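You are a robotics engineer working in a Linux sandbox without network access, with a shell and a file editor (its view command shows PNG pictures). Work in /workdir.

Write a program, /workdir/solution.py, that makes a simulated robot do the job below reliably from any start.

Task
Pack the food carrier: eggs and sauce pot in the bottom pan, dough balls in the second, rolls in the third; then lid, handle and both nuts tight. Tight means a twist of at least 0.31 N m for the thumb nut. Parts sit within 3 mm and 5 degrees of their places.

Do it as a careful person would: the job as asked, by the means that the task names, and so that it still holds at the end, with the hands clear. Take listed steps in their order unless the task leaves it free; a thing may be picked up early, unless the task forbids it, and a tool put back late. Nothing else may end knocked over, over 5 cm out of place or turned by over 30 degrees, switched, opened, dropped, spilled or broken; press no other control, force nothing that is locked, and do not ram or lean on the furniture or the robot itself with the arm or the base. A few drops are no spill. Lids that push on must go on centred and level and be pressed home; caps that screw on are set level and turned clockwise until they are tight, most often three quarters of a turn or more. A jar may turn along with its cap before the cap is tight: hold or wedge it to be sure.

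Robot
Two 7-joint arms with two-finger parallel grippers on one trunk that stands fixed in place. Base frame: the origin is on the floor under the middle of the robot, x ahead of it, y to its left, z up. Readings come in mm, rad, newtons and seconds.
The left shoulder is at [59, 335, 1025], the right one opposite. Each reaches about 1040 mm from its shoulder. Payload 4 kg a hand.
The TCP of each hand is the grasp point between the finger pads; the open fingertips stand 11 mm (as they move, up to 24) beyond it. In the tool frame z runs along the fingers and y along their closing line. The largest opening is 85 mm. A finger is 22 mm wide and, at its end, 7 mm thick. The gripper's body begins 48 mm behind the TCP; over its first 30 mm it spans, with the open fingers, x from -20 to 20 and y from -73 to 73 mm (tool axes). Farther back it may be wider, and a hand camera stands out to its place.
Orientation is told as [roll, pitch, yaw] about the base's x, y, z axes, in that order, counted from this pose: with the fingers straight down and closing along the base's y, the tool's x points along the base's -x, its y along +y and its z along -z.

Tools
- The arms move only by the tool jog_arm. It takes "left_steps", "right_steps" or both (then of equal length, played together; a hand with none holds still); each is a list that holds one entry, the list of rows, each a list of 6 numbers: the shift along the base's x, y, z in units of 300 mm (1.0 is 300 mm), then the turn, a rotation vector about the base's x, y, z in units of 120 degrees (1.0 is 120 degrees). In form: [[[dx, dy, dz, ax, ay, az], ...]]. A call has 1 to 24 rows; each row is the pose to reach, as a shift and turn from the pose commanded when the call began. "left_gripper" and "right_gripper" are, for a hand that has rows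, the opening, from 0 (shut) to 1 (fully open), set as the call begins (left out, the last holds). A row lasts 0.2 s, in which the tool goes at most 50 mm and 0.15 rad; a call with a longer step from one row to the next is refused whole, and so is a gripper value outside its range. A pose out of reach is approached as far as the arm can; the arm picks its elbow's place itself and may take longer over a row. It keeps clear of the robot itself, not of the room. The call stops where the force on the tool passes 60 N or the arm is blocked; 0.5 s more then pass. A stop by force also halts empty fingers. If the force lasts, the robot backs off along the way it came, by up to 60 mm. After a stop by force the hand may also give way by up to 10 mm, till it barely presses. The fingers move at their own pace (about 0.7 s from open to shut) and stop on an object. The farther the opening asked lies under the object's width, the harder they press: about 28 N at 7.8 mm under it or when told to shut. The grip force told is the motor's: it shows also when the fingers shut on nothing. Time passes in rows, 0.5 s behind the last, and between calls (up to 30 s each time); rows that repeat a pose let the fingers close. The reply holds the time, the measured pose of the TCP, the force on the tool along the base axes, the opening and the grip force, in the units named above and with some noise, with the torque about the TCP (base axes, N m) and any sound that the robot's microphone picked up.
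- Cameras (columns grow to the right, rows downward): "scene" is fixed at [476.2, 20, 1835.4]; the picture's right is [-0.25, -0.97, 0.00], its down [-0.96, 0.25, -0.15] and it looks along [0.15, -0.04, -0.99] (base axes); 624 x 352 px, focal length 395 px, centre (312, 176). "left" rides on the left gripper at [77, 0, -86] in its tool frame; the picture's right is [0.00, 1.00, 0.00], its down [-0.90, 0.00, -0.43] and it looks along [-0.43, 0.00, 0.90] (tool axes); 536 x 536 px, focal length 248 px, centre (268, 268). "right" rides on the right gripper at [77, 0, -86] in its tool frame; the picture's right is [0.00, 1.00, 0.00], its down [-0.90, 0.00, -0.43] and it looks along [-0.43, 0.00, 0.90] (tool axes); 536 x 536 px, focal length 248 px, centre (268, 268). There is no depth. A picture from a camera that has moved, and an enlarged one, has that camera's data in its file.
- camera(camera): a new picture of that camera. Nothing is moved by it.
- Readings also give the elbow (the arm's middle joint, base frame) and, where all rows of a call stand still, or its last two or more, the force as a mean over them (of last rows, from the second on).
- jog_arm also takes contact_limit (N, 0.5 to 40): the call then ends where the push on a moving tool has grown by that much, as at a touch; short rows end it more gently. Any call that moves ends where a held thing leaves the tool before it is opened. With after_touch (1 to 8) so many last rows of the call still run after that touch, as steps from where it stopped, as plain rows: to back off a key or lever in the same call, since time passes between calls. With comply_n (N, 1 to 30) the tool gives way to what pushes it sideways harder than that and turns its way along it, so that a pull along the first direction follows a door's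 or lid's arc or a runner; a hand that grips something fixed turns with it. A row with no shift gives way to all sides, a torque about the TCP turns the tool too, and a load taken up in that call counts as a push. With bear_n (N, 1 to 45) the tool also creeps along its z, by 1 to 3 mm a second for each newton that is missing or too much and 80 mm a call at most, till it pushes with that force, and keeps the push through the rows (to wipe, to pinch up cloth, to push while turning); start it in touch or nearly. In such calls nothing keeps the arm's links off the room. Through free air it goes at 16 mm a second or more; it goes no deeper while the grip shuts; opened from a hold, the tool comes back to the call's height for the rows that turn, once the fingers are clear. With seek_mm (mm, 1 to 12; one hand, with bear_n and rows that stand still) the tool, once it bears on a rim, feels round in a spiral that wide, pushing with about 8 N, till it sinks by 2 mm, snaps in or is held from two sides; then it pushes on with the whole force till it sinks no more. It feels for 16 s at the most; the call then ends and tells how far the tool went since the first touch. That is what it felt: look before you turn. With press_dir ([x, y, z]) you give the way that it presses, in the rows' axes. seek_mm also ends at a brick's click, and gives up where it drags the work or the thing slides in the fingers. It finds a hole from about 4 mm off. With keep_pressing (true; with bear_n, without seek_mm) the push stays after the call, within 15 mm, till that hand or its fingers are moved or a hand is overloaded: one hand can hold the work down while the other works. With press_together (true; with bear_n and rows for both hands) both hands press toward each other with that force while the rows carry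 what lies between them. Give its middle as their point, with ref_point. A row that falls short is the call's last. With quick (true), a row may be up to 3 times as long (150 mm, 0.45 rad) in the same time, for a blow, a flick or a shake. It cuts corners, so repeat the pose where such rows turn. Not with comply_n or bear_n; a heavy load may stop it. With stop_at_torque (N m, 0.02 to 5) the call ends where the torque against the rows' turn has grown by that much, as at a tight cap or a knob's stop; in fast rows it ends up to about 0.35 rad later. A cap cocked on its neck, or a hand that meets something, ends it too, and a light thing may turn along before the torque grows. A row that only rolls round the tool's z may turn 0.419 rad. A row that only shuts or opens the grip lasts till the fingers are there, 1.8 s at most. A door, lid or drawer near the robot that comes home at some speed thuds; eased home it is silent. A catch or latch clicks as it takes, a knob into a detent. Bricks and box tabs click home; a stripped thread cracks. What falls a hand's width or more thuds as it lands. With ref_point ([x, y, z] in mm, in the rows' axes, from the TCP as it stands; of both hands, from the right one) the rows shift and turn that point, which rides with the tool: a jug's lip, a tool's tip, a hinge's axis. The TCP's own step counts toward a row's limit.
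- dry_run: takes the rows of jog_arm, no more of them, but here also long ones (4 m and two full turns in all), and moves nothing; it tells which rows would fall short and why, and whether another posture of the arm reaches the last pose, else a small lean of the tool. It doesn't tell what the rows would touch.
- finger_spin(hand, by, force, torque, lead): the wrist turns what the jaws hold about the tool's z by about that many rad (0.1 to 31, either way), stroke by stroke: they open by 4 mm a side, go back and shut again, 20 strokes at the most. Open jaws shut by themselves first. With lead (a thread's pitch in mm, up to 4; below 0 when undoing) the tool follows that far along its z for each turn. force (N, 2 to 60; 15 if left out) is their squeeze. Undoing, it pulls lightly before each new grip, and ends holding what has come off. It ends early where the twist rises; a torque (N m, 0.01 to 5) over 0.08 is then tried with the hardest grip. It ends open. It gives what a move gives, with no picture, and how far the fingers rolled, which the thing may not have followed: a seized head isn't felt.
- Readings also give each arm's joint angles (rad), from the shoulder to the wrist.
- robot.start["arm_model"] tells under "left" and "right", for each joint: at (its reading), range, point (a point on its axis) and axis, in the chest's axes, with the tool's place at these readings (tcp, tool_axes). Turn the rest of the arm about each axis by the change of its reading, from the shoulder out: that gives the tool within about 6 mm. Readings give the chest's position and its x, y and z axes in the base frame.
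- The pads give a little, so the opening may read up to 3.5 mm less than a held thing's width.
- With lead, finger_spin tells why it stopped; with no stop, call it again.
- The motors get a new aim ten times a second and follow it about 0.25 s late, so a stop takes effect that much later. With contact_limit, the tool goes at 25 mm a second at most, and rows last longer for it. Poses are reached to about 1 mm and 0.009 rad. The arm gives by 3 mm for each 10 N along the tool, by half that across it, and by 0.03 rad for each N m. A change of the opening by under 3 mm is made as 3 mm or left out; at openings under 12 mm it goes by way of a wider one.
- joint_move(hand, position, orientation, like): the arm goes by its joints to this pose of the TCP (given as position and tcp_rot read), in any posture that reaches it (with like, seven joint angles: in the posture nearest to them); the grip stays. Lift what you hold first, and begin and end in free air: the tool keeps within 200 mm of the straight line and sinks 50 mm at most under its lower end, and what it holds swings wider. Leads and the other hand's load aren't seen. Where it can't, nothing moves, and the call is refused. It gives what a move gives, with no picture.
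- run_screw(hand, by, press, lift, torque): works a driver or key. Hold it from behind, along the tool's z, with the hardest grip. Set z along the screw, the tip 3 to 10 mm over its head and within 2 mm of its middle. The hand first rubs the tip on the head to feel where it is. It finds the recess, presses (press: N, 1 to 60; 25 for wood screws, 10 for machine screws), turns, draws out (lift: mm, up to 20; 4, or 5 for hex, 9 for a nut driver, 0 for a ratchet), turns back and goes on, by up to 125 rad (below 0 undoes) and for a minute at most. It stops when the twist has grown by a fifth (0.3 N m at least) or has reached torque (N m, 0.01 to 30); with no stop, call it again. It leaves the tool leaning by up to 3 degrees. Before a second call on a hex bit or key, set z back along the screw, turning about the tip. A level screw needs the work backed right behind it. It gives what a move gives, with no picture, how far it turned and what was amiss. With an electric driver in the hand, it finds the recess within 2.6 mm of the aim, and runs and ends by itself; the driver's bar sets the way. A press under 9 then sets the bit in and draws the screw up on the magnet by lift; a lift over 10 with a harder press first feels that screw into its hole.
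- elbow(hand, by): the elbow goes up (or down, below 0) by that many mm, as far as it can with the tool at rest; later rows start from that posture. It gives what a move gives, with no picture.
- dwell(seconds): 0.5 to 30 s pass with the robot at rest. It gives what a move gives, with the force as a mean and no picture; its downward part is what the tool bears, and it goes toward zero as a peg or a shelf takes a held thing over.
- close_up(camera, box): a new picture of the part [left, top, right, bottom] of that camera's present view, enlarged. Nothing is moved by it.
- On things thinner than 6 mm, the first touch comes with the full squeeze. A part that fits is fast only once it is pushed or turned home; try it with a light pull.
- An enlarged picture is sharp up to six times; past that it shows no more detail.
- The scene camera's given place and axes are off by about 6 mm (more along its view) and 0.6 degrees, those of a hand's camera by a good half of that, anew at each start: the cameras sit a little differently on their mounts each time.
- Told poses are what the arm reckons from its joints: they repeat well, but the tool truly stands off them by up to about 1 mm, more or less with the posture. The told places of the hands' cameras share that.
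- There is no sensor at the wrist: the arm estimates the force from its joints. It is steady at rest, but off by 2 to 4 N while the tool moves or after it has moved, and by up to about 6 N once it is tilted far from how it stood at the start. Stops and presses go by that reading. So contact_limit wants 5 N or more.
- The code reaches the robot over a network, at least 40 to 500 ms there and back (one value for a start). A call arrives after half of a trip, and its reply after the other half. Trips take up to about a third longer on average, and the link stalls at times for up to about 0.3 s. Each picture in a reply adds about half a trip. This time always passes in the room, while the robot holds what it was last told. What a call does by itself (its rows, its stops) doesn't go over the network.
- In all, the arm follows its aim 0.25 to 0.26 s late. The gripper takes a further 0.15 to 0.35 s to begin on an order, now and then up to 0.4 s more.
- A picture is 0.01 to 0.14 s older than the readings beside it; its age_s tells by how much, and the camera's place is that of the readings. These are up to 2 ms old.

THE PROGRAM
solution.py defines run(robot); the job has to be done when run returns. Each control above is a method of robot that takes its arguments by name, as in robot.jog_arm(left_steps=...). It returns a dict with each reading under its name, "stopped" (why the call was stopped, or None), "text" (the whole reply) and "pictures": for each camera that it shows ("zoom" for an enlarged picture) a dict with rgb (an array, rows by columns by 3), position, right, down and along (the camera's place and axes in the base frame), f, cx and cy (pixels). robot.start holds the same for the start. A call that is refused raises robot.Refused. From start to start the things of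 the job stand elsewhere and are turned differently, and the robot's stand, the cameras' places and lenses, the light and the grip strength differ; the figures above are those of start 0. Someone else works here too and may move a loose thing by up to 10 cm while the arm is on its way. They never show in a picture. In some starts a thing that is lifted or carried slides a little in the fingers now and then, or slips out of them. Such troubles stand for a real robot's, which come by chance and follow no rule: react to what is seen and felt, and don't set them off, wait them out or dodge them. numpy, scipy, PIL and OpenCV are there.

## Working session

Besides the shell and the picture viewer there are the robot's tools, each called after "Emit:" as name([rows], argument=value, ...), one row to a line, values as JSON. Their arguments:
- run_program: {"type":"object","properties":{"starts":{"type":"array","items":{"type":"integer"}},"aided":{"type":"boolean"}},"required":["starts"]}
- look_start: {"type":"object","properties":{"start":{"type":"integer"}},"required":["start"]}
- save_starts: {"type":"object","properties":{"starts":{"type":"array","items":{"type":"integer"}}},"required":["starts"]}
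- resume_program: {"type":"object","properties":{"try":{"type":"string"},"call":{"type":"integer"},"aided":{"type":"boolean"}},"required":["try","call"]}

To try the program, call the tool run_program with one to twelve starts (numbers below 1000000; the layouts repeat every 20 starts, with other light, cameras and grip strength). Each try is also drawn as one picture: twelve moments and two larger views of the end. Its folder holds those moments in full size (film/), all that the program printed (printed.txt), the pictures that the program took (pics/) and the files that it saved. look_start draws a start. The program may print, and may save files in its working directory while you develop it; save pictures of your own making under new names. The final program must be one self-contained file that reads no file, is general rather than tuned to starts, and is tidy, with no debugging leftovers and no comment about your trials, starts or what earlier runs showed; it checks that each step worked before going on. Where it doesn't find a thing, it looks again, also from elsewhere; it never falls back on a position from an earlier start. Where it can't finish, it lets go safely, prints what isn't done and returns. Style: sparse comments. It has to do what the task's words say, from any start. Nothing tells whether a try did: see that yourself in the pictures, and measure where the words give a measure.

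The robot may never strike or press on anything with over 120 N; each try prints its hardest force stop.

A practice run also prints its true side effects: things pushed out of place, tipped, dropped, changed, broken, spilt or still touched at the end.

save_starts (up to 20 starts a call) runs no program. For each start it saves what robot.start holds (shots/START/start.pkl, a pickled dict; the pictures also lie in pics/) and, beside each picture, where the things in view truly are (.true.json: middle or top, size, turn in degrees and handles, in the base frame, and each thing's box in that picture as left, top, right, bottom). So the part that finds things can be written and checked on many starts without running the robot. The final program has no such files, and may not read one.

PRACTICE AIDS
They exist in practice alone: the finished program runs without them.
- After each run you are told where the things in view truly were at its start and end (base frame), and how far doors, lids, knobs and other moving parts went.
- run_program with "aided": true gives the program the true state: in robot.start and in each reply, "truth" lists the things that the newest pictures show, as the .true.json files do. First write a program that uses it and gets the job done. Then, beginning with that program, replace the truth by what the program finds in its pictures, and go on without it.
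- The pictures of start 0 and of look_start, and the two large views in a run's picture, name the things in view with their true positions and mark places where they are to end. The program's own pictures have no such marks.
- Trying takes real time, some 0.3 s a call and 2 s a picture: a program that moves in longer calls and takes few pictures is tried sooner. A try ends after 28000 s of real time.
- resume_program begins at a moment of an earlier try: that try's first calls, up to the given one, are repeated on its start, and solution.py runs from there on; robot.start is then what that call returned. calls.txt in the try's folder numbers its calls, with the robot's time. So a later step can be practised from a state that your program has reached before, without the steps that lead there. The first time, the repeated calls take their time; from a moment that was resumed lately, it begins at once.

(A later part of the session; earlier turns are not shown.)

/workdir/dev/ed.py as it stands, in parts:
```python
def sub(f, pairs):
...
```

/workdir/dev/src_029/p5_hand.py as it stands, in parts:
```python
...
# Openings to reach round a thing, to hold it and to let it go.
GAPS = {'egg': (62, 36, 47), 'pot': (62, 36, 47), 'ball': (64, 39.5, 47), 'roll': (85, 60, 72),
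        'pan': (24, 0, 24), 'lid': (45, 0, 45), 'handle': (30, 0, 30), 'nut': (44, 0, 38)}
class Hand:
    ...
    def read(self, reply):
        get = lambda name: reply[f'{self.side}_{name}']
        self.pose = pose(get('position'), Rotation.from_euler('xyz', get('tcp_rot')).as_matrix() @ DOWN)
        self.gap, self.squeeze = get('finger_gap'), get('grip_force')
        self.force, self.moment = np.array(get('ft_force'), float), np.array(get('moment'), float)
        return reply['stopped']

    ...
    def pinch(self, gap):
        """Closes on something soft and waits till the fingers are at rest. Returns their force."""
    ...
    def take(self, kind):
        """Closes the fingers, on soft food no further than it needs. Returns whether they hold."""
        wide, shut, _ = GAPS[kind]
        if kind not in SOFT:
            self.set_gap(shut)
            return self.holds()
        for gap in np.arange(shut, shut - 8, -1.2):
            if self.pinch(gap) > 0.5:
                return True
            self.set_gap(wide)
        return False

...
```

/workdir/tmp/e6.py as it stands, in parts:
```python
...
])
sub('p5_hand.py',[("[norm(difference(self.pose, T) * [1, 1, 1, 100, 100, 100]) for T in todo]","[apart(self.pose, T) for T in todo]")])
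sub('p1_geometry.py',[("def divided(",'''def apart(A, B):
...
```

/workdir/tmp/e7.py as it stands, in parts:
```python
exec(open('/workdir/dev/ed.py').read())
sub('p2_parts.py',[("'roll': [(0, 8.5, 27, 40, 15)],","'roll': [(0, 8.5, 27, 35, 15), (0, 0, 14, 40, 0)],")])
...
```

```bash
cd /workdir; cat dev/src/p1_geometry.py dev/src/p2_parts.py dev/src/p3_camera.py
```

```text
"""Packs a three-tier food carrier with two arms. Lengths in mm, angles in degrees."""
from functools import partial
from itertools import product, repeat

import cv2
import numpy as np
from scipy.optimize import least_squares
from scipy.spatial.transform import Rotation

# ---------------------------------------------------------------- geometry

UP = np.array([0.0, 0.0, 1.0])
DOWN = np.diag([-1.0, 1.0, -1.0])
norm = np.linalg.norm
inv = np.linalg.inv


class Trouble(Exception):
    """A step did not work out."""


def rot(axis, angle):
    return Rotation.from_euler(axis, angle, degrees=True).as_matrix()


def way(angle):
    a = np.radians(angle)
    return np.stack([np.cos(a), np.sin(a), 0 * a], -1)


def heading(v):
    return np.degrees(np.arctan2(v[1], v[0]))


def wrap(angle, period=360):
    return (angle + period / 2) % period - period / 2


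def pose(place=(0, 0, 0), axes=np.eye(3)):
    T = np.eye(4)
    T[:3, :3], T[:3, 3] = axes, place
    return T


def upright(place, yaw):
    return pose(place, rot('z', yaw))


def aim(yaw, pitch, roll=0):
    """Tool axes of a hand that leans by pitch toward yaw."""
    return rot('z', yaw) @ rot('x', roll) @ rot('y', pitch) @ DOWN


def shifted(T, by):
    T = np.array(T, float)
    T[..., :3, 3] += by
    return T


def at_height(T, z):
    return shifted(T, (z - T[2, 3]) * UP)


def carried(T, points):
    return np.asarray(points, float) @ np.swapaxes(T[..., :3, :3], -1, -2) + T[..., None, :3, 3]


def between(A, B, share):
    turn = Rotation.from_matrix(B[:3, :3] @ A[:3, :3].T).as_rotvec()
    return pose(A[:3, 3] + share * (B[:3, 3] - A[:3, 3]),
                Rotation.from_rotvec(share * turn).as_matrix() @ A[:3, :3])


def difference(A, B):
    """Shift and rotation vector (rad) that take pose A to pose B."""
    return np.r_[B[:3, 3] - A[:3, 3], Rotation.from_matrix(B[:3, :3] @ A[:3, :3].T).as_rotvec()]


def apart(A, B):
    return norm(difference(A, B) * [1, 1, 1, 100, 100, 100])


def divided(poses, step):
    """The poses after the first, with steps short enough for a row."""
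    out = []
    for A, B in zip(poses, poses[1:]):
        d = difference(A, B)
        count = int(max(1, np.ceil(norm(d[:3]) / step), np.ceil(norm(d[3:]) / 0.14)))
        out += [between(A, B, (i + 1) / count) for i in range(count)]
    return out


def ring(radius, z, count=48, centre=(0, 0)):
    return way(np.arange(count) * 360 / count) * radius + [centre[0], centre[1], z]


def line(a, b, step):
    a, b = np.asarray(a, float), np.asarray(b, float)
    return np.linspace(a, b, int(norm(b - a) / step) + 2)


# ---------------------------------------------------------------- the parts
# A part's frame has its origin under its middle and x along its ears, bar or length.

ROD = 83.0
ROD_TIP = 221.5
FLOOR = 12.0
RIM = 70.1
BOTTOM_RIM = 65.5
PAN_HEIGHT = 58.0
NEST = 4.8
EAR_TOP = 40.0
LID_RIM = 71.3
LID_LIP = 6.0
LID_TOP = 8.5
BAR_TOP = 26.0
TUBE = 61.5
NUT_HEIGHT = 16.0
PITCH = 1.25
HOLE_TOP = {'pan': EAR_TOP, 'handle': BAR_TOP}


def rim_height(tier):
    return BOTTOM_RIM + tier * (PAN_HEIGHT - NEST)


def floor_height(tier):
    return rim_height(tier) - PAN_HEIGHT + 4 if tier else FLOOR


LID_SEAT = rim_height(2) - LID_LIP
HANDLE_SEAT = LID_SEAT + LID_TOP
NUT_SEAT = HANDLE_SEAT + BAR_TOP

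# Half length, half width and height.
FOOD = {'egg': (27.5, 21, 42), 'pot': (21, 21, 39), 'ball': (22, 22, 40), 'roll': (35.5, 27, 40)}
SOFT = ('ball', 'roll')

# Rounded prisms: middle along x, half length of the spine, radius, top, rounding of the top.
SOLIDS = {
    'egg': [(0, 6.5, 21, 42, 20)],
    'pot': [(0, 0, 21, 39, 0)],
    'ball': [(0, 0, 22, 40, 19)],
    'roll': [(0, 8.5, 27, 35, 15), (0, 0, 14, 40, 0)],
    'nut': [(0, 0, 15, 16, 0)],
    'lid': [(0, 0, 71, 9, 0), (0, 0, 12, 28, 0)],
    'handle': [(0, 85, 17, 26, 0), (0, 42, 7, 70, 0)],
    'pan': [(-ROD, 0, 13.5, 40, 0), (ROD, 0, 13.5, 40, 0)],
    'carrier': [(0, 26, 72, 6, 0), (-ROD, 0, 4, ROD_TIP, 0), (ROD, 0, 4, ROD_TIP, 0)],
}
WALLS = {'pan': PAN_HEIGHT, 'carrier': BOTTOM_RIM}


class Thing:
    def __init__(self, kind, T):
        self.kind, self.pose = kind, T
        self.packed = self.lost = False

    @property
    def place(self):
        return self.pose[:3, 3]

    @property
    def yaw(self):
        return heading(self.pose[:3, 0])

    @property
    def height(self):
        return max([s[3] for s in SOLIDS[self.kind]] + [WALLS.get(self.kind, 0)])

    def distance(self, points):
        """Signed distance of points from the thing and from all that lies under it."""
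        local = (points - self.place) @ rot('z', self.yaw)
        x, y, z = local[..., 0], local[..., 1], local[..., 2]
        parts = [(np.hypot(np.maximum(abs(x - mid) - half, 0), y) - radius, z - top, rounding)
                 for mid, half, radius, top, rounding in SOLIDS[self.kind]]
        if self.kind in WALLS:
            parts.append((abs(np.hypot(x, y) - 69.5) - 1.5, z - WALLS[self.kind], 0))
        return np.min([np.hypot(np.maximum(a + r, 0), np.maximum(b + r, 0))
                       + np.minimum(np.maximum(a, b) + r, 0) - r for a, b, r in parts], 0)

    def hull(self):
        """Points round the thing, in its own frame."""
        points = [ring(70, z, 36) for z in (0, PAN_HEIGHT) if self.kind in WALLS]
        for mid, half, radius, top, _ in SOLIDS[self.kind]:
            points += [ring(radius, z, 16, (mid + x, 0)) for z in (0, top) for x in (-half, 0, half)]
        return np.vstack(points)


def clearance(points, things):
    """Least distance from the things, for each set of points."""
    least = np.full(points.shape[:-2], 60.0)
    low, high = points.reshape(-1, 3).min(0), points.reshape(-1, 3).max(0)
    for thing in things:
        if norm((thing.place - np.clip(thing.place, low, high))[:2]) < 160:
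            least = np.minimum(least, thing.distance(points).min(-1))
    return least


# ---------------------------------------------------------------- the gripper

def fingertip(gap):
    """How far the fingertips stand beyond the TCP."""
    return np.sqrt(57.5 ** 2 - (gap / 2 - 5.7) ** 2) - 32.8


def finger_slabs(gap):
    """One side of the gripper as slabs: half thickness in x, outline in y and z."""
    h, t = gap / 2, fingertip(gap)
    return [(11, [(h, t - 48), (h, t), (h + 7.5, t), (h + 13.3, t - 13), (h + 13.3, t - 39)]),
            (11, [(h + 13.3, t - 39), (h + 31, t - 48), (h + 31, t - 60), (62 + gap / 7, -88), (0, -95), (0, -48)]),
            (19, [(h, t - 48), (h + 14, t - 48), (30, -90), (5, -90)])]


def hand_points(gap):
    points = np.vstack([line((x, *a), (x, *b), step)
                        for (half, outline), step in zip(finger_slabs(gap), (7, 7, 20)) for x in (-half, half)
                        for a, b in zip(outline[:4], outline[1:5])])
    points = np.unique(points.round(3), axis=0)
    body = [ring(48, z, 18) for z in (-110, -150, -190, -230)]
    camera = [(x, y, z) for x in (60, 94) for y in (-17, 0, 17) for z in (-76, -100)]
    bar = [(77, y, z) for y in range(-48, 49, 16) for z in (-148, -178)]
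    return np.vstack([points, points * [1, -1, 1], *body, camera, bar])


# ---------------------------------------------------------------- the hand cameras

CAMERA = pose((76.8, 0, -85.85), rot('y', -25.5) @ rot('z', 90))
FOCAL, MIDDLE = 248.2, 268.0
CONTRAST = np.float32([1, 3, 1.5])

# Edges of one half of the open gripper in the tool frame, dark on the right as the camera sees them.
OUTLINE = np.array([
    [10.61, -49.13, 9.27, 10.18, -42.75, 9.74], [9.57, -42.67, 11.7, -7.93, -42.49, 11.09],
    [-10.22, -42.59, 8.79, -10.47, -42.61, -24.17], [17.14, -31.02, -46.59, 17.34, -21.15, -58.11],
    [10.64, -14.98, -47.84, 10.58, -8.22, -47.82], [10.52, -6.38, -48.19, 10.54, -1.56, -49.5],
    [7.58, -55.82, -22.22, 7.53, -55.76, -10.39], [7.61, -66.14, -32.56, 7.61, -60.98, -30.67]])


def sample(image, uv):
    flat = (uv.reshape(-1, 2) - 0.5).astype(np.float32)
    rows = np.resize(flat, (len(flat) // 256 + 1, 256, 2))
    values = cv2.remap(image, rows, None, cv2.INTER_LINEAR, borderMode=cv2.BORDER_REPLICATE)
    return values.reshape(-1, *image.shape[2:])[:len(flat)].reshape(uv.shape[:-1] + image.shape[2:])


def blur(image, sigma):
    return cv2.GaussianBlur(image, (0, 0), sigma)


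def across(a, b):
    """Unit normals of the picture's lines from a to b."""
    d = b - a
    return np.stack([d[..., 1], -d[..., 0]], -1) / np.maximum(norm(d, axis=-1), 1e-9)[..., None]


def peak(profiles, offsets):
    i = np.clip(profiles.argmax(1), 1, len(offsets) - 2)
    a, b, c = (profiles[np.arange(len(i)), i + k] for k in (-1, 0, 1))
    fine = np.clip(0.5 * (a - c) / np.minimum(a - 2 * b + c, -1e-9), -1, 1)
    return offsets[i] + fine * (offsets[1] - offsets[0]), b


def camera_mount(picture):
    """Where the camera truly sits on the hand, from its picture of the open gripper."""
    half = np.vstack([np.linspace(e[:3], e[3:], 6) for e in OUTLINE])
    along = np.repeat(OUTLINE[:, 3:] - OUTLINE[:, :3], 6, 0) * 0.01
    points = np.vstack([half, half * [1, -1, 1]])
    ahead = points + np.vstack([along, along * [-1, 1, -1]])
    grey = blur(picture['rgb'].astype(np.float32).mean(2), 0.6)

    def mount(m):
        return pose(CAMERA[:3, 3] + m[:3] + [0.2, 0, -0.15], CAMERA[:3, :3] @ Rotation.from_rotvec(m[3:6]).as_matrix())

    def pixels(points, m):
        local = carried(inv(mount(m)), points)
        return [picture['cx'], picture['cy']] + picture['f'] * local[..., :2] / local[..., 2:]

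    m = np.zeros(7)
    normals = across(pixels(points, m), pixels(ahead, m))
    shifts = np.stack(np.meshgrid(*[np.arange(-13, 13.1, 1)] * 3), -1).reshape(-1, 3)
    uv, soft = pixels(points - shifts[:, None], m), blur(np.log(grey + 20), 1.5)
    contrast = sample(soft, uv + 2.5 * normals) - sample(soft, uv - 2.5 * normals)
    m[:3] = shifts[np.clip(contrast, -0.5, 0.8).mean(1).argmax()]
    for reach in (4, 3, 2, 1.5, 1.5):
        uv = pixels(points, m)
        normals = across(uv, pixels(ahead, m))
        offsets = np.arange(-reach, reach + 0.01, 0.25)
        scan = uv[:, None] + normals[:, None] * offsets[:, None]
        side = across(0 * normals, normals)[:, None]
        slope = np.mean([sample(grey, scan + k * side + normals[:, None] / 2)
                         - sample(grey, scan + k * side - normals[:, None] / 2) for k in (-1, 0, 1)], 0)
        offset, strength = peak(slope, offsets)
        edges = uv + normals * offset[:, None]

        def misfit(m):
            r = (((pixels(points, m) - edges) * normals).sum(1) + m[6]) * (strength > 10) / 0.3
            return np.r_[np.sign(r) * np.sqrt(0.6 * np.log1p(r * r / 0.6)), m / [3, 3, 3, 0.005, 0.005, 0.005, 0.3]]

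        m = least_squares(misfit, m, x_scale=[1, 1, 1, 0.01, 0.01, 0.01, 1], max_nfev=15).x
    return mount(m)


class View:
    """A picture, the camera's pose for it, and which of its pixels the gripper leaves free."""

    def __init__(self, picture, tool, mount, gap, tint):
        self.pose = tool @ mount
        self.f, self.middle = picture['f'], np.array([picture['cx'], picture['cy']])
        self.zoom = self.f / FOCAL
        red, green, blue = np.log(blur(picture['rgb'].astype(np.float32), 0.7) + 8).transpose(2, 0, 1)
        # Lightness, redness and yellowness.
        self.tones = np.dstack([green, red - green, green - blue])
        self.tint = tint
        self.fields = {}
        free = np.ones(green.shape, np.uint8)
        for half, outline in finger_slabs(gap):
            for side in (-1, 1):
                corners = [(x, side * y, z) for x in (-half, half) for y, z in outline]
                cv2.fillConvexPoly(free, self.shadow(carried(tool, corners)), 0)
        size = int(5 * self.zoom ** 0.5) | 1
        self.free = cv2.erode(free, np.ones((size, size)), borderType=cv2.BORDER_CONSTANT,
                              borderValue=0).astype(np.float32)

    @property
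    def place(self):
        return self.pose[:3, 3]

    def pixels(self, points):
        local = (np.asarray(points, float) - self.place) @ self.pose[:3, :3]
        return self.middle + self.f * local[..., :2] / np.maximum(local[..., 2:], 1)

    def shadow(self, points):
        return cv2.convexHull(self.pixels(points).astype(np.int32))

    def without(self, points):
        """Leaves out what the body round these points hides."""
        cv2.fillConvexPoly(self.free, self.shadow(points), 0)
        return self

    def scale(self, place):
        """Pixels to the millimetre there."""
        return self.f / max((place - self.place) @ self.pose[:3, 2], 30)

    def sees(self, points):
        return sample(self.free, self.pixels(points)) > 0.99

    def colour(self, points):
        """Redness and yellowness, counted from the board's."""
        return sample(self.tones, self.pixels(points))[..., 1:] - self.tint

    def field(self, warm, width):
        """Edge directions, of up to unit length: of falling redness, or (doubled) of any change."""
        key = warm, max(round(2 * np.log2(width)), 0)
        if key not in self.fields:
            width = 2 ** (key[1] / 2)
            gy, gx = (g * width * CONTRAST for g in np.gradient(blur(self.tones, 0.7 * width), axis=(0, 1)))
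            if warm:
                field = -np.dstack([gx[..., 1], gy[..., 1]]) / np.sqrt(gx ** 2 + gy ** 2 + 0.03 ** 2)[..., 1:2]
            else:
                xx, yy, xy = (blur(t.sum(2), 0.5 * width) for t in (gx * gx, gy * gy, gx * gy))
                field = np.dstack([xx - yy, 2 * xy]) / (xx + yy + 0.035 ** 2)[..., None]
            self.fields[key] = np.dstack([field * self.free[..., None], self.free]).astype(np.float32)
        return self.fields[key]
```

```bash
cd /workdir; cat dev/src/p4_vision.py
```

```text
# ---------------------------------------------------------------- outlines
# An outline is an array of short strokes, each a point and a point just ahead of it.

def strokes(points, closed=False):
    ahead = np.roll(points, -1, 0) - points
    pairs = np.stack([points + ahead / 2, points + ahead * 0.51], 1)
    return pairs if closed else pairs[:-1]


def circle(radius, z, count, x=0.0):
    points = ring(radius, 0, count)
    return np.stack([points, points + np.cross(UP, points) * 0.001], 1) + [x, 0, z]


def polygon(corners, step):
    return np.vstack([strokes(line(a, b, step)) for a, b in zip(corners, np.roll(corners, -1, 0))])


def flanks(a, b, radius, eye, step):
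    side = np.cross(np.subtract(b, a), eye - a)
    return np.vstack([strokes(line(a, b, step)) + k * radius * side / norm(side) for k in (-1, 1)])


def silhouette(points, eye, count=40):
    """The outline of the convex body round the points."""
    sight = points.mean(0) - eye
    side = np.cross(sight, [0, 1, 0])
    local = (points - eye) @ np.stack([side, np.cross(sight, side) / norm(sight), sight], 1)
    flat = (local[:, :2] / local[:, 2:]).astype(np.float32)
    order = cv2.convexHull(flat, returnPoints=False)[:, 0]
    order = np.r_[order, order[0]]
    length = np.r_[0, np.cumsum(norm(np.diff(flat[order], axis=0), axis=1))]
    steps = np.linspace(0, length[-1], count, endpoint=False)
    return strokes(np.stack([np.interp(steps, length, c) for c in points[order].T], 1), closed=True)


def unhidden(outline, eye, radius, top, centre=(0, 0)):
    """The part of an outline that an upright cylinder leaves in sight."""
    start = outline[:, 0]
    ray = (eye - start) * np.clip((top - start[:, 2]) / (eye[2] - start[:, 2]), 0, 1)[:, None]
    start, ray = start[:, :2] - centre, ray[:, :2]
    share = np.clip(-(start * ray).sum(1) / ((ray * ray).sum(1) + 1e-9), 0, 1)
    return outline[(norm(start + share[:, None] * ray, axis=1) > radius) | (outline[:, 0, 2] >= top)]


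def lump(half_length, half_width, height, squareness):
    """Points on a rounded body."""
    points = np.vstack([ring(np.cos(a), np.sin(a), 48) for a in np.radians(np.arange(-60, 90, 10))])
    points /= norm(points, squareness, axis=1)[:, None]
    return (points + UP) * [half_length, half_width, height / 2]


NUT_CORNERS = 15.15 * way(np.arange(15, 360, 30))
BODIES = {'egg': lump(*FOOD['egg'], 2), 'ball': lump(21, 21, 35, 2), 'roll': lump(35.5, 27, 34, 2.7),
          'pot': ring(21, 38), 'nut': np.vstack([NUT_CORNERS + 4.5 * UP, NUT_CORNERS + NUT_HEIGHT * UP])}
KNOB = lump(12, 12, 11, 2) + 17 * UP
PLATE = np.vstack([circle(45, 6, 48)[k * 12:k * 12 + 13] + [x, y, 0]
                   for k, (x, y) in enumerate([(53, 27), (-53, 27), (-53, -27), (53, -27)])]
                  + [strokes(line((-53, y, 6), (53, y, 6), 8)) for y in (-72, 72)]
                  + [strokes(line((x, -27, 6), (x, 27, 6), 8)) for x in (-98, 98)])


def pan_outline(eye):
    ears = np.vstack([circle(r, EAR_TOP, n, x) for r, n in ((13.2, 24), (4.7, 16)) for x in (-ROD, ROD)])
    ears = unhidden(ears, eye, 71.5, PAN_HEIGHT)
    if eye[2] > PAN_HEIGHT + 195:
        return np.vstack([circle(RIM, PAN_HEIGHT, 72), ears])
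    # From near by, the rim's inner edge and the floor's edge stand out.
    floor = circle(68, 7, 72)
    crossing = floor[:, 0] + (eye - floor[:, 0]) * (PAN_HEIGHT - 7) / (eye[2] - 7)
    return np.vstack([circle(68.8, PAN_HEIGHT, 96), ears, floor[norm(crossing[:, :2], axis=1) < 64]])


def lid_outline(eye):
    return np.vstack([circle(LID_RIM, LID_LIP + 1, 72), silhouette(KNOB, eye, 20)])


def handle_outline(eye):
    bar = polygon(np.array([(-97, -12, BAR_TOP), (97, -12, BAR_TOP), (97, 12, BAR_TOP), (-97, 12, BAR_TOP)]), 4)
    bar = np.vstack([bar] + [circle(5, BAR_TOP, 16, x) for x in (-ROD, ROD)])
    # Where the sight lines cross the height of the tube.
    crossing = bar[:, 0] + (eye - bar[:, 0]) * (TUBE - BAR_TOP) / (eye[2] - BAR_TOP)
    covered = (abs(crossing[:, 0]) < 46) & (abs(crossing[:, 1]) < 9)
    return np.vstack([bar[~covered], flanks((-28, 0, TUBE), (28, 0, TUBE), 6.6, eye, 3)])


def nut_outline(eye):
    return np.vstack([silhouette(BODIES['nut'], eye, 48), circle(4.1, NUT_HEIGHT, 16)])


def top_rim(stage):
    """Radius and height of the carrier's top rim, with so many of pans, lid and handle on it."""
    return (RIM, rim_height(stage)) if stage < 3 else (LID_RIM, LID_SEAT + LID_LIP + 1)


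def carrier_outline(stage, eye):
    radius, rim = top_rim(stage)
    if stage == 4:
        lid = circle(radius, rim, 72)
        return np.vstack([lid[abs(lid[:, 0, 1]) > 25], handle_outline(eye - HANDLE_SEAT * UP) + HANDLE_SEAT * UP])
    rods = [flanks((x, 0, max(20, rim - 10)), (x, 0, ROD_TIP - 2), 3.6, eye, 4) for x in (-ROD, ROD)]
    return np.vstack([circle(radius, rim, 72), unhidden(np.vstack([PLATE, *rods]), eye, 72, rim)])


def tip_outline(rods, eye):
    parts = []
    for x in rods:
        body = np.vstack([ring(3.1, ROD_TIP, centre=(x, 0)), ring(4, ROD_TIP - 1.5, centre=(x, 0)),
                          ring(4, ROD_TIP - 16, centre=(x, 0))])
        outer = silhouette(body, eye, 50)
        parts += [outer[outer[:, 0, 2] > ROD_TIP - 14], circle(3.1, ROD_TIP, 24, x)]
    return np.vstack(parts)


OUTLINES = {'pan': pan_outline, 'lid': lid_outline, 'handle': handle_outline, 'nut': nut_outline,
            **{kind: partial(silhouette, BODIES[kind]) for kind in FOOD}}


# ---------------------------------------------------------------- fitting outlines to pictures

def match(view, outline, poses, width, warm=False):
    """How well the outline lies on edges at each pose (up to 1), and the share of it that is in sight."""
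    uv, ahead = (view.pixels(carried(poses, outline[:, k])) for k in (0, 1))
    nx, ny = np.moveaxis(across(uv, ahead), -1, 0)
    field = sample(view.field(warm, width), uv)
    if not warm:
        nx, ny = nx * nx - ny * ny, 2 * nx * ny
    share = field[..., 2].mean(-1)
    return (field[..., 0] * nx + field[..., 1] * ny).mean(-1) / np.maximum(share, 0.3), share


def seen_outline(view, shape, T):
    return shape(carried(inv(T), [view.place])[0])


def search(view, shape, T, reach, step, turns=(0,), warm=False, focus=(0, 0, 0)):
    """The best match among poses shifted by up to reach on the level and turned."""
    span = np.arange(-(reach // step), reach // step + 1) * step
    shifts = np.array([(x, y, 0) for x, y in product(span, span)])
    width = 0.7 * step * view.scale(carried(T, [focus])[0])
    best = -1, T
    for turn in turns:
        turned = pose(T[:3, 3], rot('z', turn) @ T[:3, :3])
        poses = shifted(np.tile(turned, (len(shifts), 1, 1)), shifts)
        score = match(view, seen_outline(view, shape, turned), poses, width, warm)[0]
        best = max(best, (score.max(), poses[score.argmax()]), key=lambda b: b[0])
    return best[1]


def nearest_edges(view, outline, T, reach, warm):
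    """For the outline's points in sight: the points, their normals and the edges found along these."""
    uv, ahead = (view.pixels(carried(T, outline[:, k])) for k in (0, 1))
    normals = across(uv, ahead)
    reach = max(reach * view.scale(carried(T, outline[:, 0]).mean(0)), 1.5)
    offsets = np.linspace(-reach, reach, int(5 * reach) | 1)
    scan = uv[:, None] + normals[:, None] * offsets[:, None]
    side = across(0 * normals, normals)[:, None] * view.zoom ** 0.5
    change = CONTRAST * np.mean([sample(view.tones, scan + k * side - 0.7 * normals[:, None])
                                 - sample(view.tones, scan + k * side + 0.7 * normals[:, None]) for k in (-1, 0, 1)], 0)
    profiles = change[..., 1] if warm else norm(change, axis=-1)
    offset, strength = peak(profiles * np.exp(-0.5 * (offsets / reach) ** 2), offsets)
    ok = (sample(view.free, scan).min(1) > 0.99) & (strength > 0.03) & (abs(offset) < reach)
    return outline[ok, 0], normals[ok], (uv + normals * offset[:, None])[ok]


def fit(views, shape, start, spread, reaches=(2.5, 1.5, 1.0), warm=False, frame=None):
    """The pose near start that puts the outline on edges. Spread: the doubt in shift and turn, in frame."""
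    spread = np.array(spread, float) * np.repeat([1, np.pi / 180], 3)
    free = np.diag(spread)[spread > 0]
    frame = pose(start[:3, 3]) if frame is None else frame
    local = inv(frame) @ start
    doubts = [1.5 * view.scale(start[:3, 3]) if warm else 0.6 * view.zoom ** 0.3 for view in views]

    def moved(x):
        d = x @ free
        return frame @ pose(d[:3], Rotation.from_rotvec(d[3:]).as_matrix()) @ local

    def misfits(x, edges):
        T = moved(x)
        return np.concatenate([((view.pixels(carried(T, points)) - found) * normals).sum(1) / doubt
                               for view, doubt, (points, normals, found) in zip(views, doubts, edges)])

    x, unit = np.zeros(len(free)), np.eye(len(free))
    for reach in reaches:
        edges = [nearest_edges(v, seen_outline(v, shape, moved(x)), moved(x), reach, warm) for v in views]
        slopes = np.stack([misfits(x + 0.01 * e, edges) - misfits(x, edges) for e in unit], 1) / 0.01
        for softness in (3, 1.5, 1, 1):
            r = misfits(x, edges)
            weighted = slopes.T / (1 + (r / softness) ** 2)
            x = x - np.linalg.solve(weighted @ slopes + unit, weighted @ r + x)
    return moved(x)


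def quality(view, shape, T, warm=False):
    return match(view, seen_outline(view, shape, T), T, (1.3 if warm else 0.7) * view.scale(T[:3, 3]), warm)


# ---------------------------------------------------------------- finding things

# Bounds of redness and of yellowness.
COLOURS = {'egg': (0.03, 0.21, -0.12, 0.2), 'pot': (0.28, 2, -0.5, 0.1), 'ball': (0.18, 0.5, 0.05, 1.1),
           'roll': (0.045, 0.25, 0.14, 0.7), 'nut': (-0.2, 0.2, 0.05, 1.3)}
TURNS = {'egg': range(-90, 90, 15), 'roll': range(-90, 90, 12), 'nut': range(-15, 15, 6),
         'pan': range(-90, 90, 3), 'handle': range(-12, 13, 3)}
GOOD_MATCH = 0.5
CELL = 4.0
TABLE = np.stack(np.meshgrid(np.arange(460, 950, CELL), np.arange(-700, 700, CELL), [0.0]), -1)[:, :, 0]


def has_colour(kind, colour):
    red, yellow = np.moveaxis(colour, -1, 0)
    a, b, c, d = COLOURS[kind]
    brass = yellow - 3 * red > 0.2
    return (a < red) & (red < b) & (c < yellow) & (yellow < d) & (brass == (kind == 'nut'))


def locate(view, kind, T, reach, turns=(0,)):
    """How well a thing of that kind matches within reach of T, and its pose there."""
    shape, warm = OUTLINES[kind], kind in FOOD
    T = search(view, shape, T, reach, 2 if reach < 10 else 3, turns, warm)
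    T = fit([view], shape, T, (5, 5, 0, 0, 0, 10 * (kind in TURNS)), (4, 3, 3) if warm else (2.5, 1.5, 1), warm)
    score, share = quality(view, shape, T, warm)
    if warm:
        inside = np.vstack([ring(k, 0, 12) for k in (0.4, 0.7)]) * FOOD[kind] + BODIES[kind][:, 2].mean() * UP
        inside = carried(T, inside)
        score *= (has_colour(kind, view.colour(inside)) | ~view.sees(inside)).mean() > 0.55
    return score * (share > 0.35), T


def refit(thing, view):
    """The thing's pose, if it is still about where it was."""
    score, T = locate(view, thing.kind, thing.pose, 6, TURNS['nut'] if thing.kind == 'nut' else (0,))
    return T if score > GOOD_MATCH else None


def in_plain_view(view, thing, things):
    points = carried(thing.pose, seen_outline(view, OUTLINES[thing.kind], thing.pose))
    clear = points[view.sees(points[:, 0])]
    for other in things:
        if other is not thing and other.kind in WALLS:
            clear = unhidden(clear, view.place, 72, other.place[2] + WALLS[other.kind], other.place[:2])
    sight = view.place - thing.place
    return len(clear) > (0.8 if thing.kind in BODIES else 0.5) * len(points) and norm(sight[:2]) < 0.9 * sight[2]


def summits(scores, places, least, apart, most=6):
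    """The places of the highest scores."""
    scores, found = scores.copy(), []
    while scores.max() > least and len(found) < most:
        found.append(places.reshape(-1, 3)[scores.argmax()])
        scores[norm(places - found[-1], axis=-1) < apart] = -1
    return found


def round_things(view, radius, z):
    """Scores for a level circle round each place of the table."""
    places = TABLE[view.sees(TABLE + z * UP)]
    poses = shifted(np.tile(pose(z * UP), (len(places), 1, 1)), places)
    width = 0.7 * CELL * view.f / (view.place[2] - z)
    score, share = match(view, circle(radius, 0, 24), poses, width)
    return score * np.minimum(share / 0.75, 1), places


def guesses(view, kind, places, allowed=True):
    """Poses where a thing of that kind may stand, among a grid of places."""
    level = places[0, 0, 2]
    if kind in ('pan', 'lid'):
        radius, height = (RIM, PAN_HEIGHT) if kind == 'pan' else (LID_RIM, LID_LIP)
        scores, places = round_things(view, radius, level + height)
        return [pose(p + level * UP) for p in summits(scores, places, 0.35, 40)]
    if kind == 'handle':
        tube = places + TUBE * UP
        light, seen = sample(view.tones, view.pixels(tube))[..., 0], view.sees(tube)
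        count, labels = cv2.connectedComponents(((light < np.median(light[seen]) - 0.55) & seen).astype(np.uint8))
        blobs = [b for b in (places[labels == i] for i in range(1, count)) if 400 < len(b) * CELL ** 2 < 4000]
        return [upright(b.mean(0), heading(np.linalg.svd(b - b.mean(0), False)[2][0])) for b in blobs]
    middle = places + BODIES[kind][:, 2].mean() * UP
    scores = blur((has_colour(kind, view.colour(middle)) & view.sees(middle) & allowed).astype(np.float32),
                  0.6 * SOLIDS[kind][0][2] / CELL)
    return [pose(p) for p in summits(scores, places, 0.35, 1.6 * SOLIDS[kind][0][2])]


def distinct(found, others=()):
    """Of scored things, the best that do not stand in each other's place."""
    kept = []
    for score, thing in sorted(found, key=lambda f: -f[0]):
        middle = (thing.place + 2 * UP)[None]
        if score > GOOD_MATCH and all(t.distance(middle)[0] > 7 and norm((t.place - thing.place)[:2]) > 30
                                      for t in [*kept, *others]):
            kept.append(thing)
    return kept


def on_board(view, thing):
    around = ring(np.abs(thing.hull()[:, 1]).max() + 18, 0, 24) + thing.place
    return (norm(view.colour(around) * CONTRAST[1:], axis=1) < 0.17).mean() > 0.2


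def find_things(views, kinds, level, others):
    """Things of these kinds that stand on the board, besides the others."""
    found = []
    for view, kind in product(views, kinds):
        for T in guesses(view, kind, TABLE + level * UP):
            if all(norm(T[:3, 3] - t.place) > (60 if t.kind in WALLS else 20) for t in others):
                score, T = locate(view, kind, T, {'handle': 18, 'pan': 4}.get(kind, 6), TURNS.get(kind, (0,)))
                thing = Thing(kind, T)
                if in_plain_view(view, thing, others) and on_board(view, thing):
                    found.append((score, thing))
    return distinct(found, others)


def find_packed_food(view, floor, kinds):
    span = np.arange(-68, 69, CELL)
    places = np.stack(np.meshgrid(span, span, [0.0]), -1)[:, :, 0] + floor[:3, 3]
    found = []
    for kind in set(kinds):
        for T in guesses(view, kind, places, norm(places - floor[:3, 3], axis=-1) < 63):
            score, T = locate(view, kind, T, 9, TURNS.get(kind, (0,)))
            if norm(T[:3, 3] - floor[:3, 3]) < 53:
                found.append((score, Thing(kind, T)))
    return distinct(found)


# ---------------------------------------------------------------- measuring the carrier and its parts

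def spot_carrier(views, stage, levels):
    """Looks for the carrier all over the table."""
    shape, top, rims = partial(carrier_outline, stage), top_rim(stage), []
    for view, level in product(views, levels):
        scores, places = round_things(view, top[0], level + top[1])
        rims += [(scores[(places == p).all(1)][0], view, p + level * UP) for p in summits(scores, places, 0.3, 40, 3)]
    best = GOOD_MATCH, None
    spread = (5, 5, 10 * (len(levels) > 1), 0, 0)
    for _, view, place in sorted(rims, key=lambda r: -r[0])[:12]:
        T = fit([view], lambda eye: circle(*top, 72), pose(place), (*spread, 0), (4, 3, 2))
        T = fit([view], shape, search(view, shape, T, 3, 3, range(-90, 90, 2)), (*spread, 5))
        best = max(best, (quality(view, shape, T)[0], T), key=lambda b: b[0])
    return None if best[1] is None else fit(views, shape, best[1], (*spread, 5), (4, 3, 2, 1.5))


def find_carrier(view, carrier, stage, afresh):
    """The carrier's pose. While its rim stays about in place, it is taken not to have turned."""
    shape = partial(carrier_outline, stage)
    T = fit([view], shape, search(view, shape, carrier.pose, 6, 2), (5, 5, 0, 0, 0, 0))
    if afresh or quality(view, shape, T)[0] < GOOD_MATCH:
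        T = spot_carrier([view], stage, [carrier.place[2]])
    if T is None:
        raise Trouble('the carrier is not to be seen')
    return upright(T[:3, 3], carrier.yaw + wrap(heading(T[:3, 0]) - carrier.yaw, 180))


def board_tint(view, carrier):
    around = carried(carrier.pose, np.vstack([ring(r, 0, 90) for r in range(115, 200, 10)]))
    colours = view.colour(around[view.sees(around)]) + view.tint
    alike = norm((colours[:, None] - colours) * CONTRAST[1:], axis=2) < 0.1
    warm = colours[:, 1] > np.percentile(colours[:, 1], 40)
    return np.median(colours[alike[(alike.sum(1) * warm).argmax()]], 0)


def find_rods(views, carrier):
    """The carrier's pose from enlarged pictures of its two rod tips, if they show."""
    shapes = [partial(tip_outline, [x]) for x in (-ROD, ROD)]
    best = 0.25, None
    for turn in (0, -4, 4, -8, 8):
        start, tips = carrier.pose @ upright((0, 0, 0), turn), []
        for view, shape, x in zip(views, shapes, (-ROD, ROD)):
            tips.append(carried(search(view, shape, start, 4, 0.4, focus=(x, 0, ROD_TIP)), [(x, 0, 0)])[0])
        T = upright(np.mean(tips, 0), heading(tips[1] - tips[0]))
        T = fit(views, partial(tip_outline, (-ROD, ROD)), T, (3, 3, 3, 0, 0, 2), (1.5, 1, 0.6, 0.4))
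        score = min(match(view, seen_outline(view, shape, T), T, 2)[0] for view, shape in zip(views, shapes))
        best = max(best, (score - 0.01 * abs(turn), T), key=lambda b: b[0])
    return best[1]


def fit_held(views, kind, held, tool):
    """The pose of the load in the fingers, where it may have turned or slid."""
    shape, view = OUTLINES[kind], views[-1]
    moves = np.array(list(product(range(-6, 7, 2), range(-6, 7, 3), range(-12, 13, 2))))
    slips = np.array([tool @ pose((x, 0, z), rot('y', angle)) @ inv(tool) @ held for x, z, angle in moves])
    scores = match(view, seen_outline(view, shape, held), slips, 1.2 * view.scale(held[:3, 3]))[0]
    starts = [slips[(scores - 0.004 * norm(moves, axis=1)).argmax()]]
    starts += [upright(tool[:3, 3], turn) @ shifted(held, -tool[:3, 3]) for turn in (-1, 0, 1)]
    fits = [fit(views, shape, T, (3, 0.4, 3, 1, 2, 1.5), (2.5, 1.5, 1, 0.7), frame=tool) for T in starts]
    scores = [np.mean([match(v, seen_outline(v, shape, T), T, v.zoom ** 0.5)[0] for v in views]) for T in fits]
    if max(scores) < GOOD_MATCH:
        raise Trouble(f'the {kind} is not to be seen in the fingers')
    return fits[np.argmax(scores)]


def fills_grip(view, kind, held):
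    """Whether soft food is seen where the fingers should hold it."""
    outline = carried(held, seen_outline(view, OUTLINES[kind], held)[:, 0])
    inside = 0.8 * outline + 0.2 * outline.mean(0)
    return (view.colour(inside[view.sees(inside)])[:, 0] > 0.6 * COLOURS[kind][0]).mean() > 0.88


def fit_nut(view, T, spread):
    T = search(view, nut_outline, T, 6, 1.5, focus=NUT_HEIGHT * UP)
    T = fit([view], nut_outline, T, (*spread[:5], 0), (2, 1.2))
    T = search(view, nut_outline, T, 0, 0.3, range(-15, 15, 2), focus=NUT_HEIGHT * UP)
    T = fit([view], nut_outline, T, spread, (0.8, 0.5, 0.4), frame=T @ pose(NUT_HEIGHT * UP))
    if quality(view, nut_outline, T)[0] < GOOD_MATCH:
        raise Trouble('the nut is not to be seen')
    return T


def is_seated(view, kind, seat):
    T = fit([view], OUTLINES[kind], seat, (3, 3, 3, 2, 2, 3 * (kind != 'lid')), (4, 2.5, 1.5, 1))
    off = difference(seat, T)
    return quality(view, OUTLINES[kind], T)[0] > GOOD_MATCH and norm(off[:3]) < 4.5 and norm(off[3:]) < np.radians(4)
```

```bash
cd /workdir; cp -r dev/src dev/src_039; cat > tmp/e40.py <<'EOF'
exec(open('/workdir/dev/ed.py').read())
sub('p5_hand.py',[("'ball': (64, 39.5, 47)","'ball': (64, 40.7, 47)"),
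 ("""        for gap in np.arange(shut, shut - 8, -1.2):
            if self.pinch(gap) > 0.5:""","""        for gap in shut - np.array([0, 0.8, 1.6, 2.6, 4, 5.5, 7]):
            if self.pinch(gap) > 0.5:""")])
EOF
python3 tmp/e40.py; dev/build.sh dev; python3 dev/lint.py; cat dev/src/d_log.py; cat tmp/pin.py
```

```text
1712 /workdir/solution.py
undefined {}
unused ['__getattr__', '_']
attrs set()
long []


# ---------------------------------------------------------------- development log
import pickle, sys, time, traceback
np.set_printoptions(suppress=True, linewidth=220, precision=1)
LOG, TRACE = [], open('trace.txt', 'w')
STATE = dict(calls=0, truth=None, reply=None, job=None)


def trace(*a):
    print(*a, file=TRACE, flush=True)


def callers():
    f, out = sys._getframe(2), []
    while f and f.f_code.co_name not in ('run', 'work', '_run'):
        if f.f_code.co_name not in ('attempt', '<listcomp>', '<genexpr>', 'jog', 'follow', 'move', 'call', '_look'):
            out.append(f.f_code.co_name)
        f = f.f_back
    return '/'.join(out[::-1])


class Spy:
    def __init__(self, robot):
        self._r, self.start, self.Refused = robot, robot.start, robot.Refused
        self.seen = {}

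    def __getattr__(self, name):
        def call(**kw):
            r = getattr(self._r, name)(**kw)
            STATE['calls'] += 1
            STATE['reply'] = r
            side = kw.get('hand') or kw.get('camera') or ('left' if 'left_steps' in kw else 'right')
            extra = [l for l in r['text'].split('\n') if any(w in l for w in ('reach', 'sound', 'heard', 'thud', 'click', 'crack'))]
            if name in ('camera', 'close_up'):
                T = r.get('truth')
                STATE['truth'] = (T if isinstance(T, list) else T['things']) if T is not None else None
                trace(STATE['calls'], r.get('time_s'), name, side, callers())
            else:
                trace(STATE['calls'], r['time_s'], name[:3], side[0], callers(), len(kw.get(side + '_steps', [[]])[0]), 'p', r[side + '_position'],
                      np.degrees(r[side + '_tcp_rot']), 'F', r[side + '_ft_force'], 'M', r[side + '_moment'], 'gap', r[side + '_finger_gap'], r[side + '_grip_force'],
                      'q', np.round(r[side + '_joint angles'], 1).tolist(), 'STOP ' + r['stopped'][:90] if r['stopped'] else '', extra or '')
            return r
        return call


_plain_look = Hand.look


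def _look(self, at=None, zoom=1):
    view = _plain_look(self, at, zoom)
    view.truth, view.n = STATE['truth'], STATE['calls']
    job = STATE['job']
    LOG.append(dict(n=STATE['calls'], tag=callers(), side=self.side, zoom=at is not None, pose=view.pose, mount=self.mount, f=view.f, middle=view.middle,
                    gap=self.gap, truth=view.truth, load=self.load and self.load.kind, grip=self.grip, tool=self.pose,
                    things=[(t.kind, t.pose.copy(), t.packed, t.lost) for t in job.things]))
    if len(LOG) % 20 == 0:
        pickle.dump(LOG, open('log.pkl', 'wb'))
    return view


Hand.look = _look
_plain_init = Job.__init__


def _init(self, robot):
    STATE['job'] = self
    _plain_init(self, robot)


Job.__init__ = _init
_plain_trouble = Trouble.__init__


def _trouble(self, text):
    trace('TROUBLE', text)
    _plain_trouble(self, f'{text} [call {STATE["calls"]}]')


Trouble.__init__ = _trouble
_run = run


def run(robot):
    try:
        _run(Spy(robot))
    except Exception:
        print(traceback.format_exc()[-900:])
    print('calls', STATE['calls'], 'time', STATE['reply'].get('time_s'), 'cpu', round(time.process_time()))
    pickle.dump(LOG, open('log.pkl', 'wb'))
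import re,glob,sys,collections
import numpy as np
def rows(f):
    out=[];t0=0
    for l in open(f):
        m=re.match(r'(\d+) ([\d.]+) jog (\w) (\S*) (\d+) p (\[.*?\]) (\[.*?\]) F (\[.*?\]).*gap ([\d.]+) ([\d.]+)',l)
        if m:
            t=float(m[2]); out.append(dict(n=int(m[1]),t=t,dt=t-t0,side=m[3],tag=m[4],rows=int(m[5]),p=eval(m[6]),F=eval(m[8]),gap=float(m[9]),f=float(m[10]),stop='STOP' in l)); t0=t
    return out
if __name__=='__main__':
  for f in sorted(glob.glob('runs/02[57]*/trace.txt')+glob.glob('runs/033*/trace.txt')):
    R=rows(f); s=[]
    for i,r in enumerate(R):
        if r['tag'].endswith('pinch/set_gap'):
            j=i+1
            while j<len(R) and R[j]['tag'].endswith('pinch'): j+=1
            s.append('%.1fs '%r['dt']+' '.join('%.1f/%.1f%s'%(x['gap'],x['f'],'!'*x['stop']) for x in R[i:j]))
    print(f[5:-10],' | '.join(s))
  G=[r['gap'] for f in glob.glob('runs/0[23]*/trace.txt') for r in rows(f) if r['tag'].endswith('take_nut/set_gap') and r['gap']>33]
  print(len(G),np.percentile(G,[0,1,50,99,100]))
```

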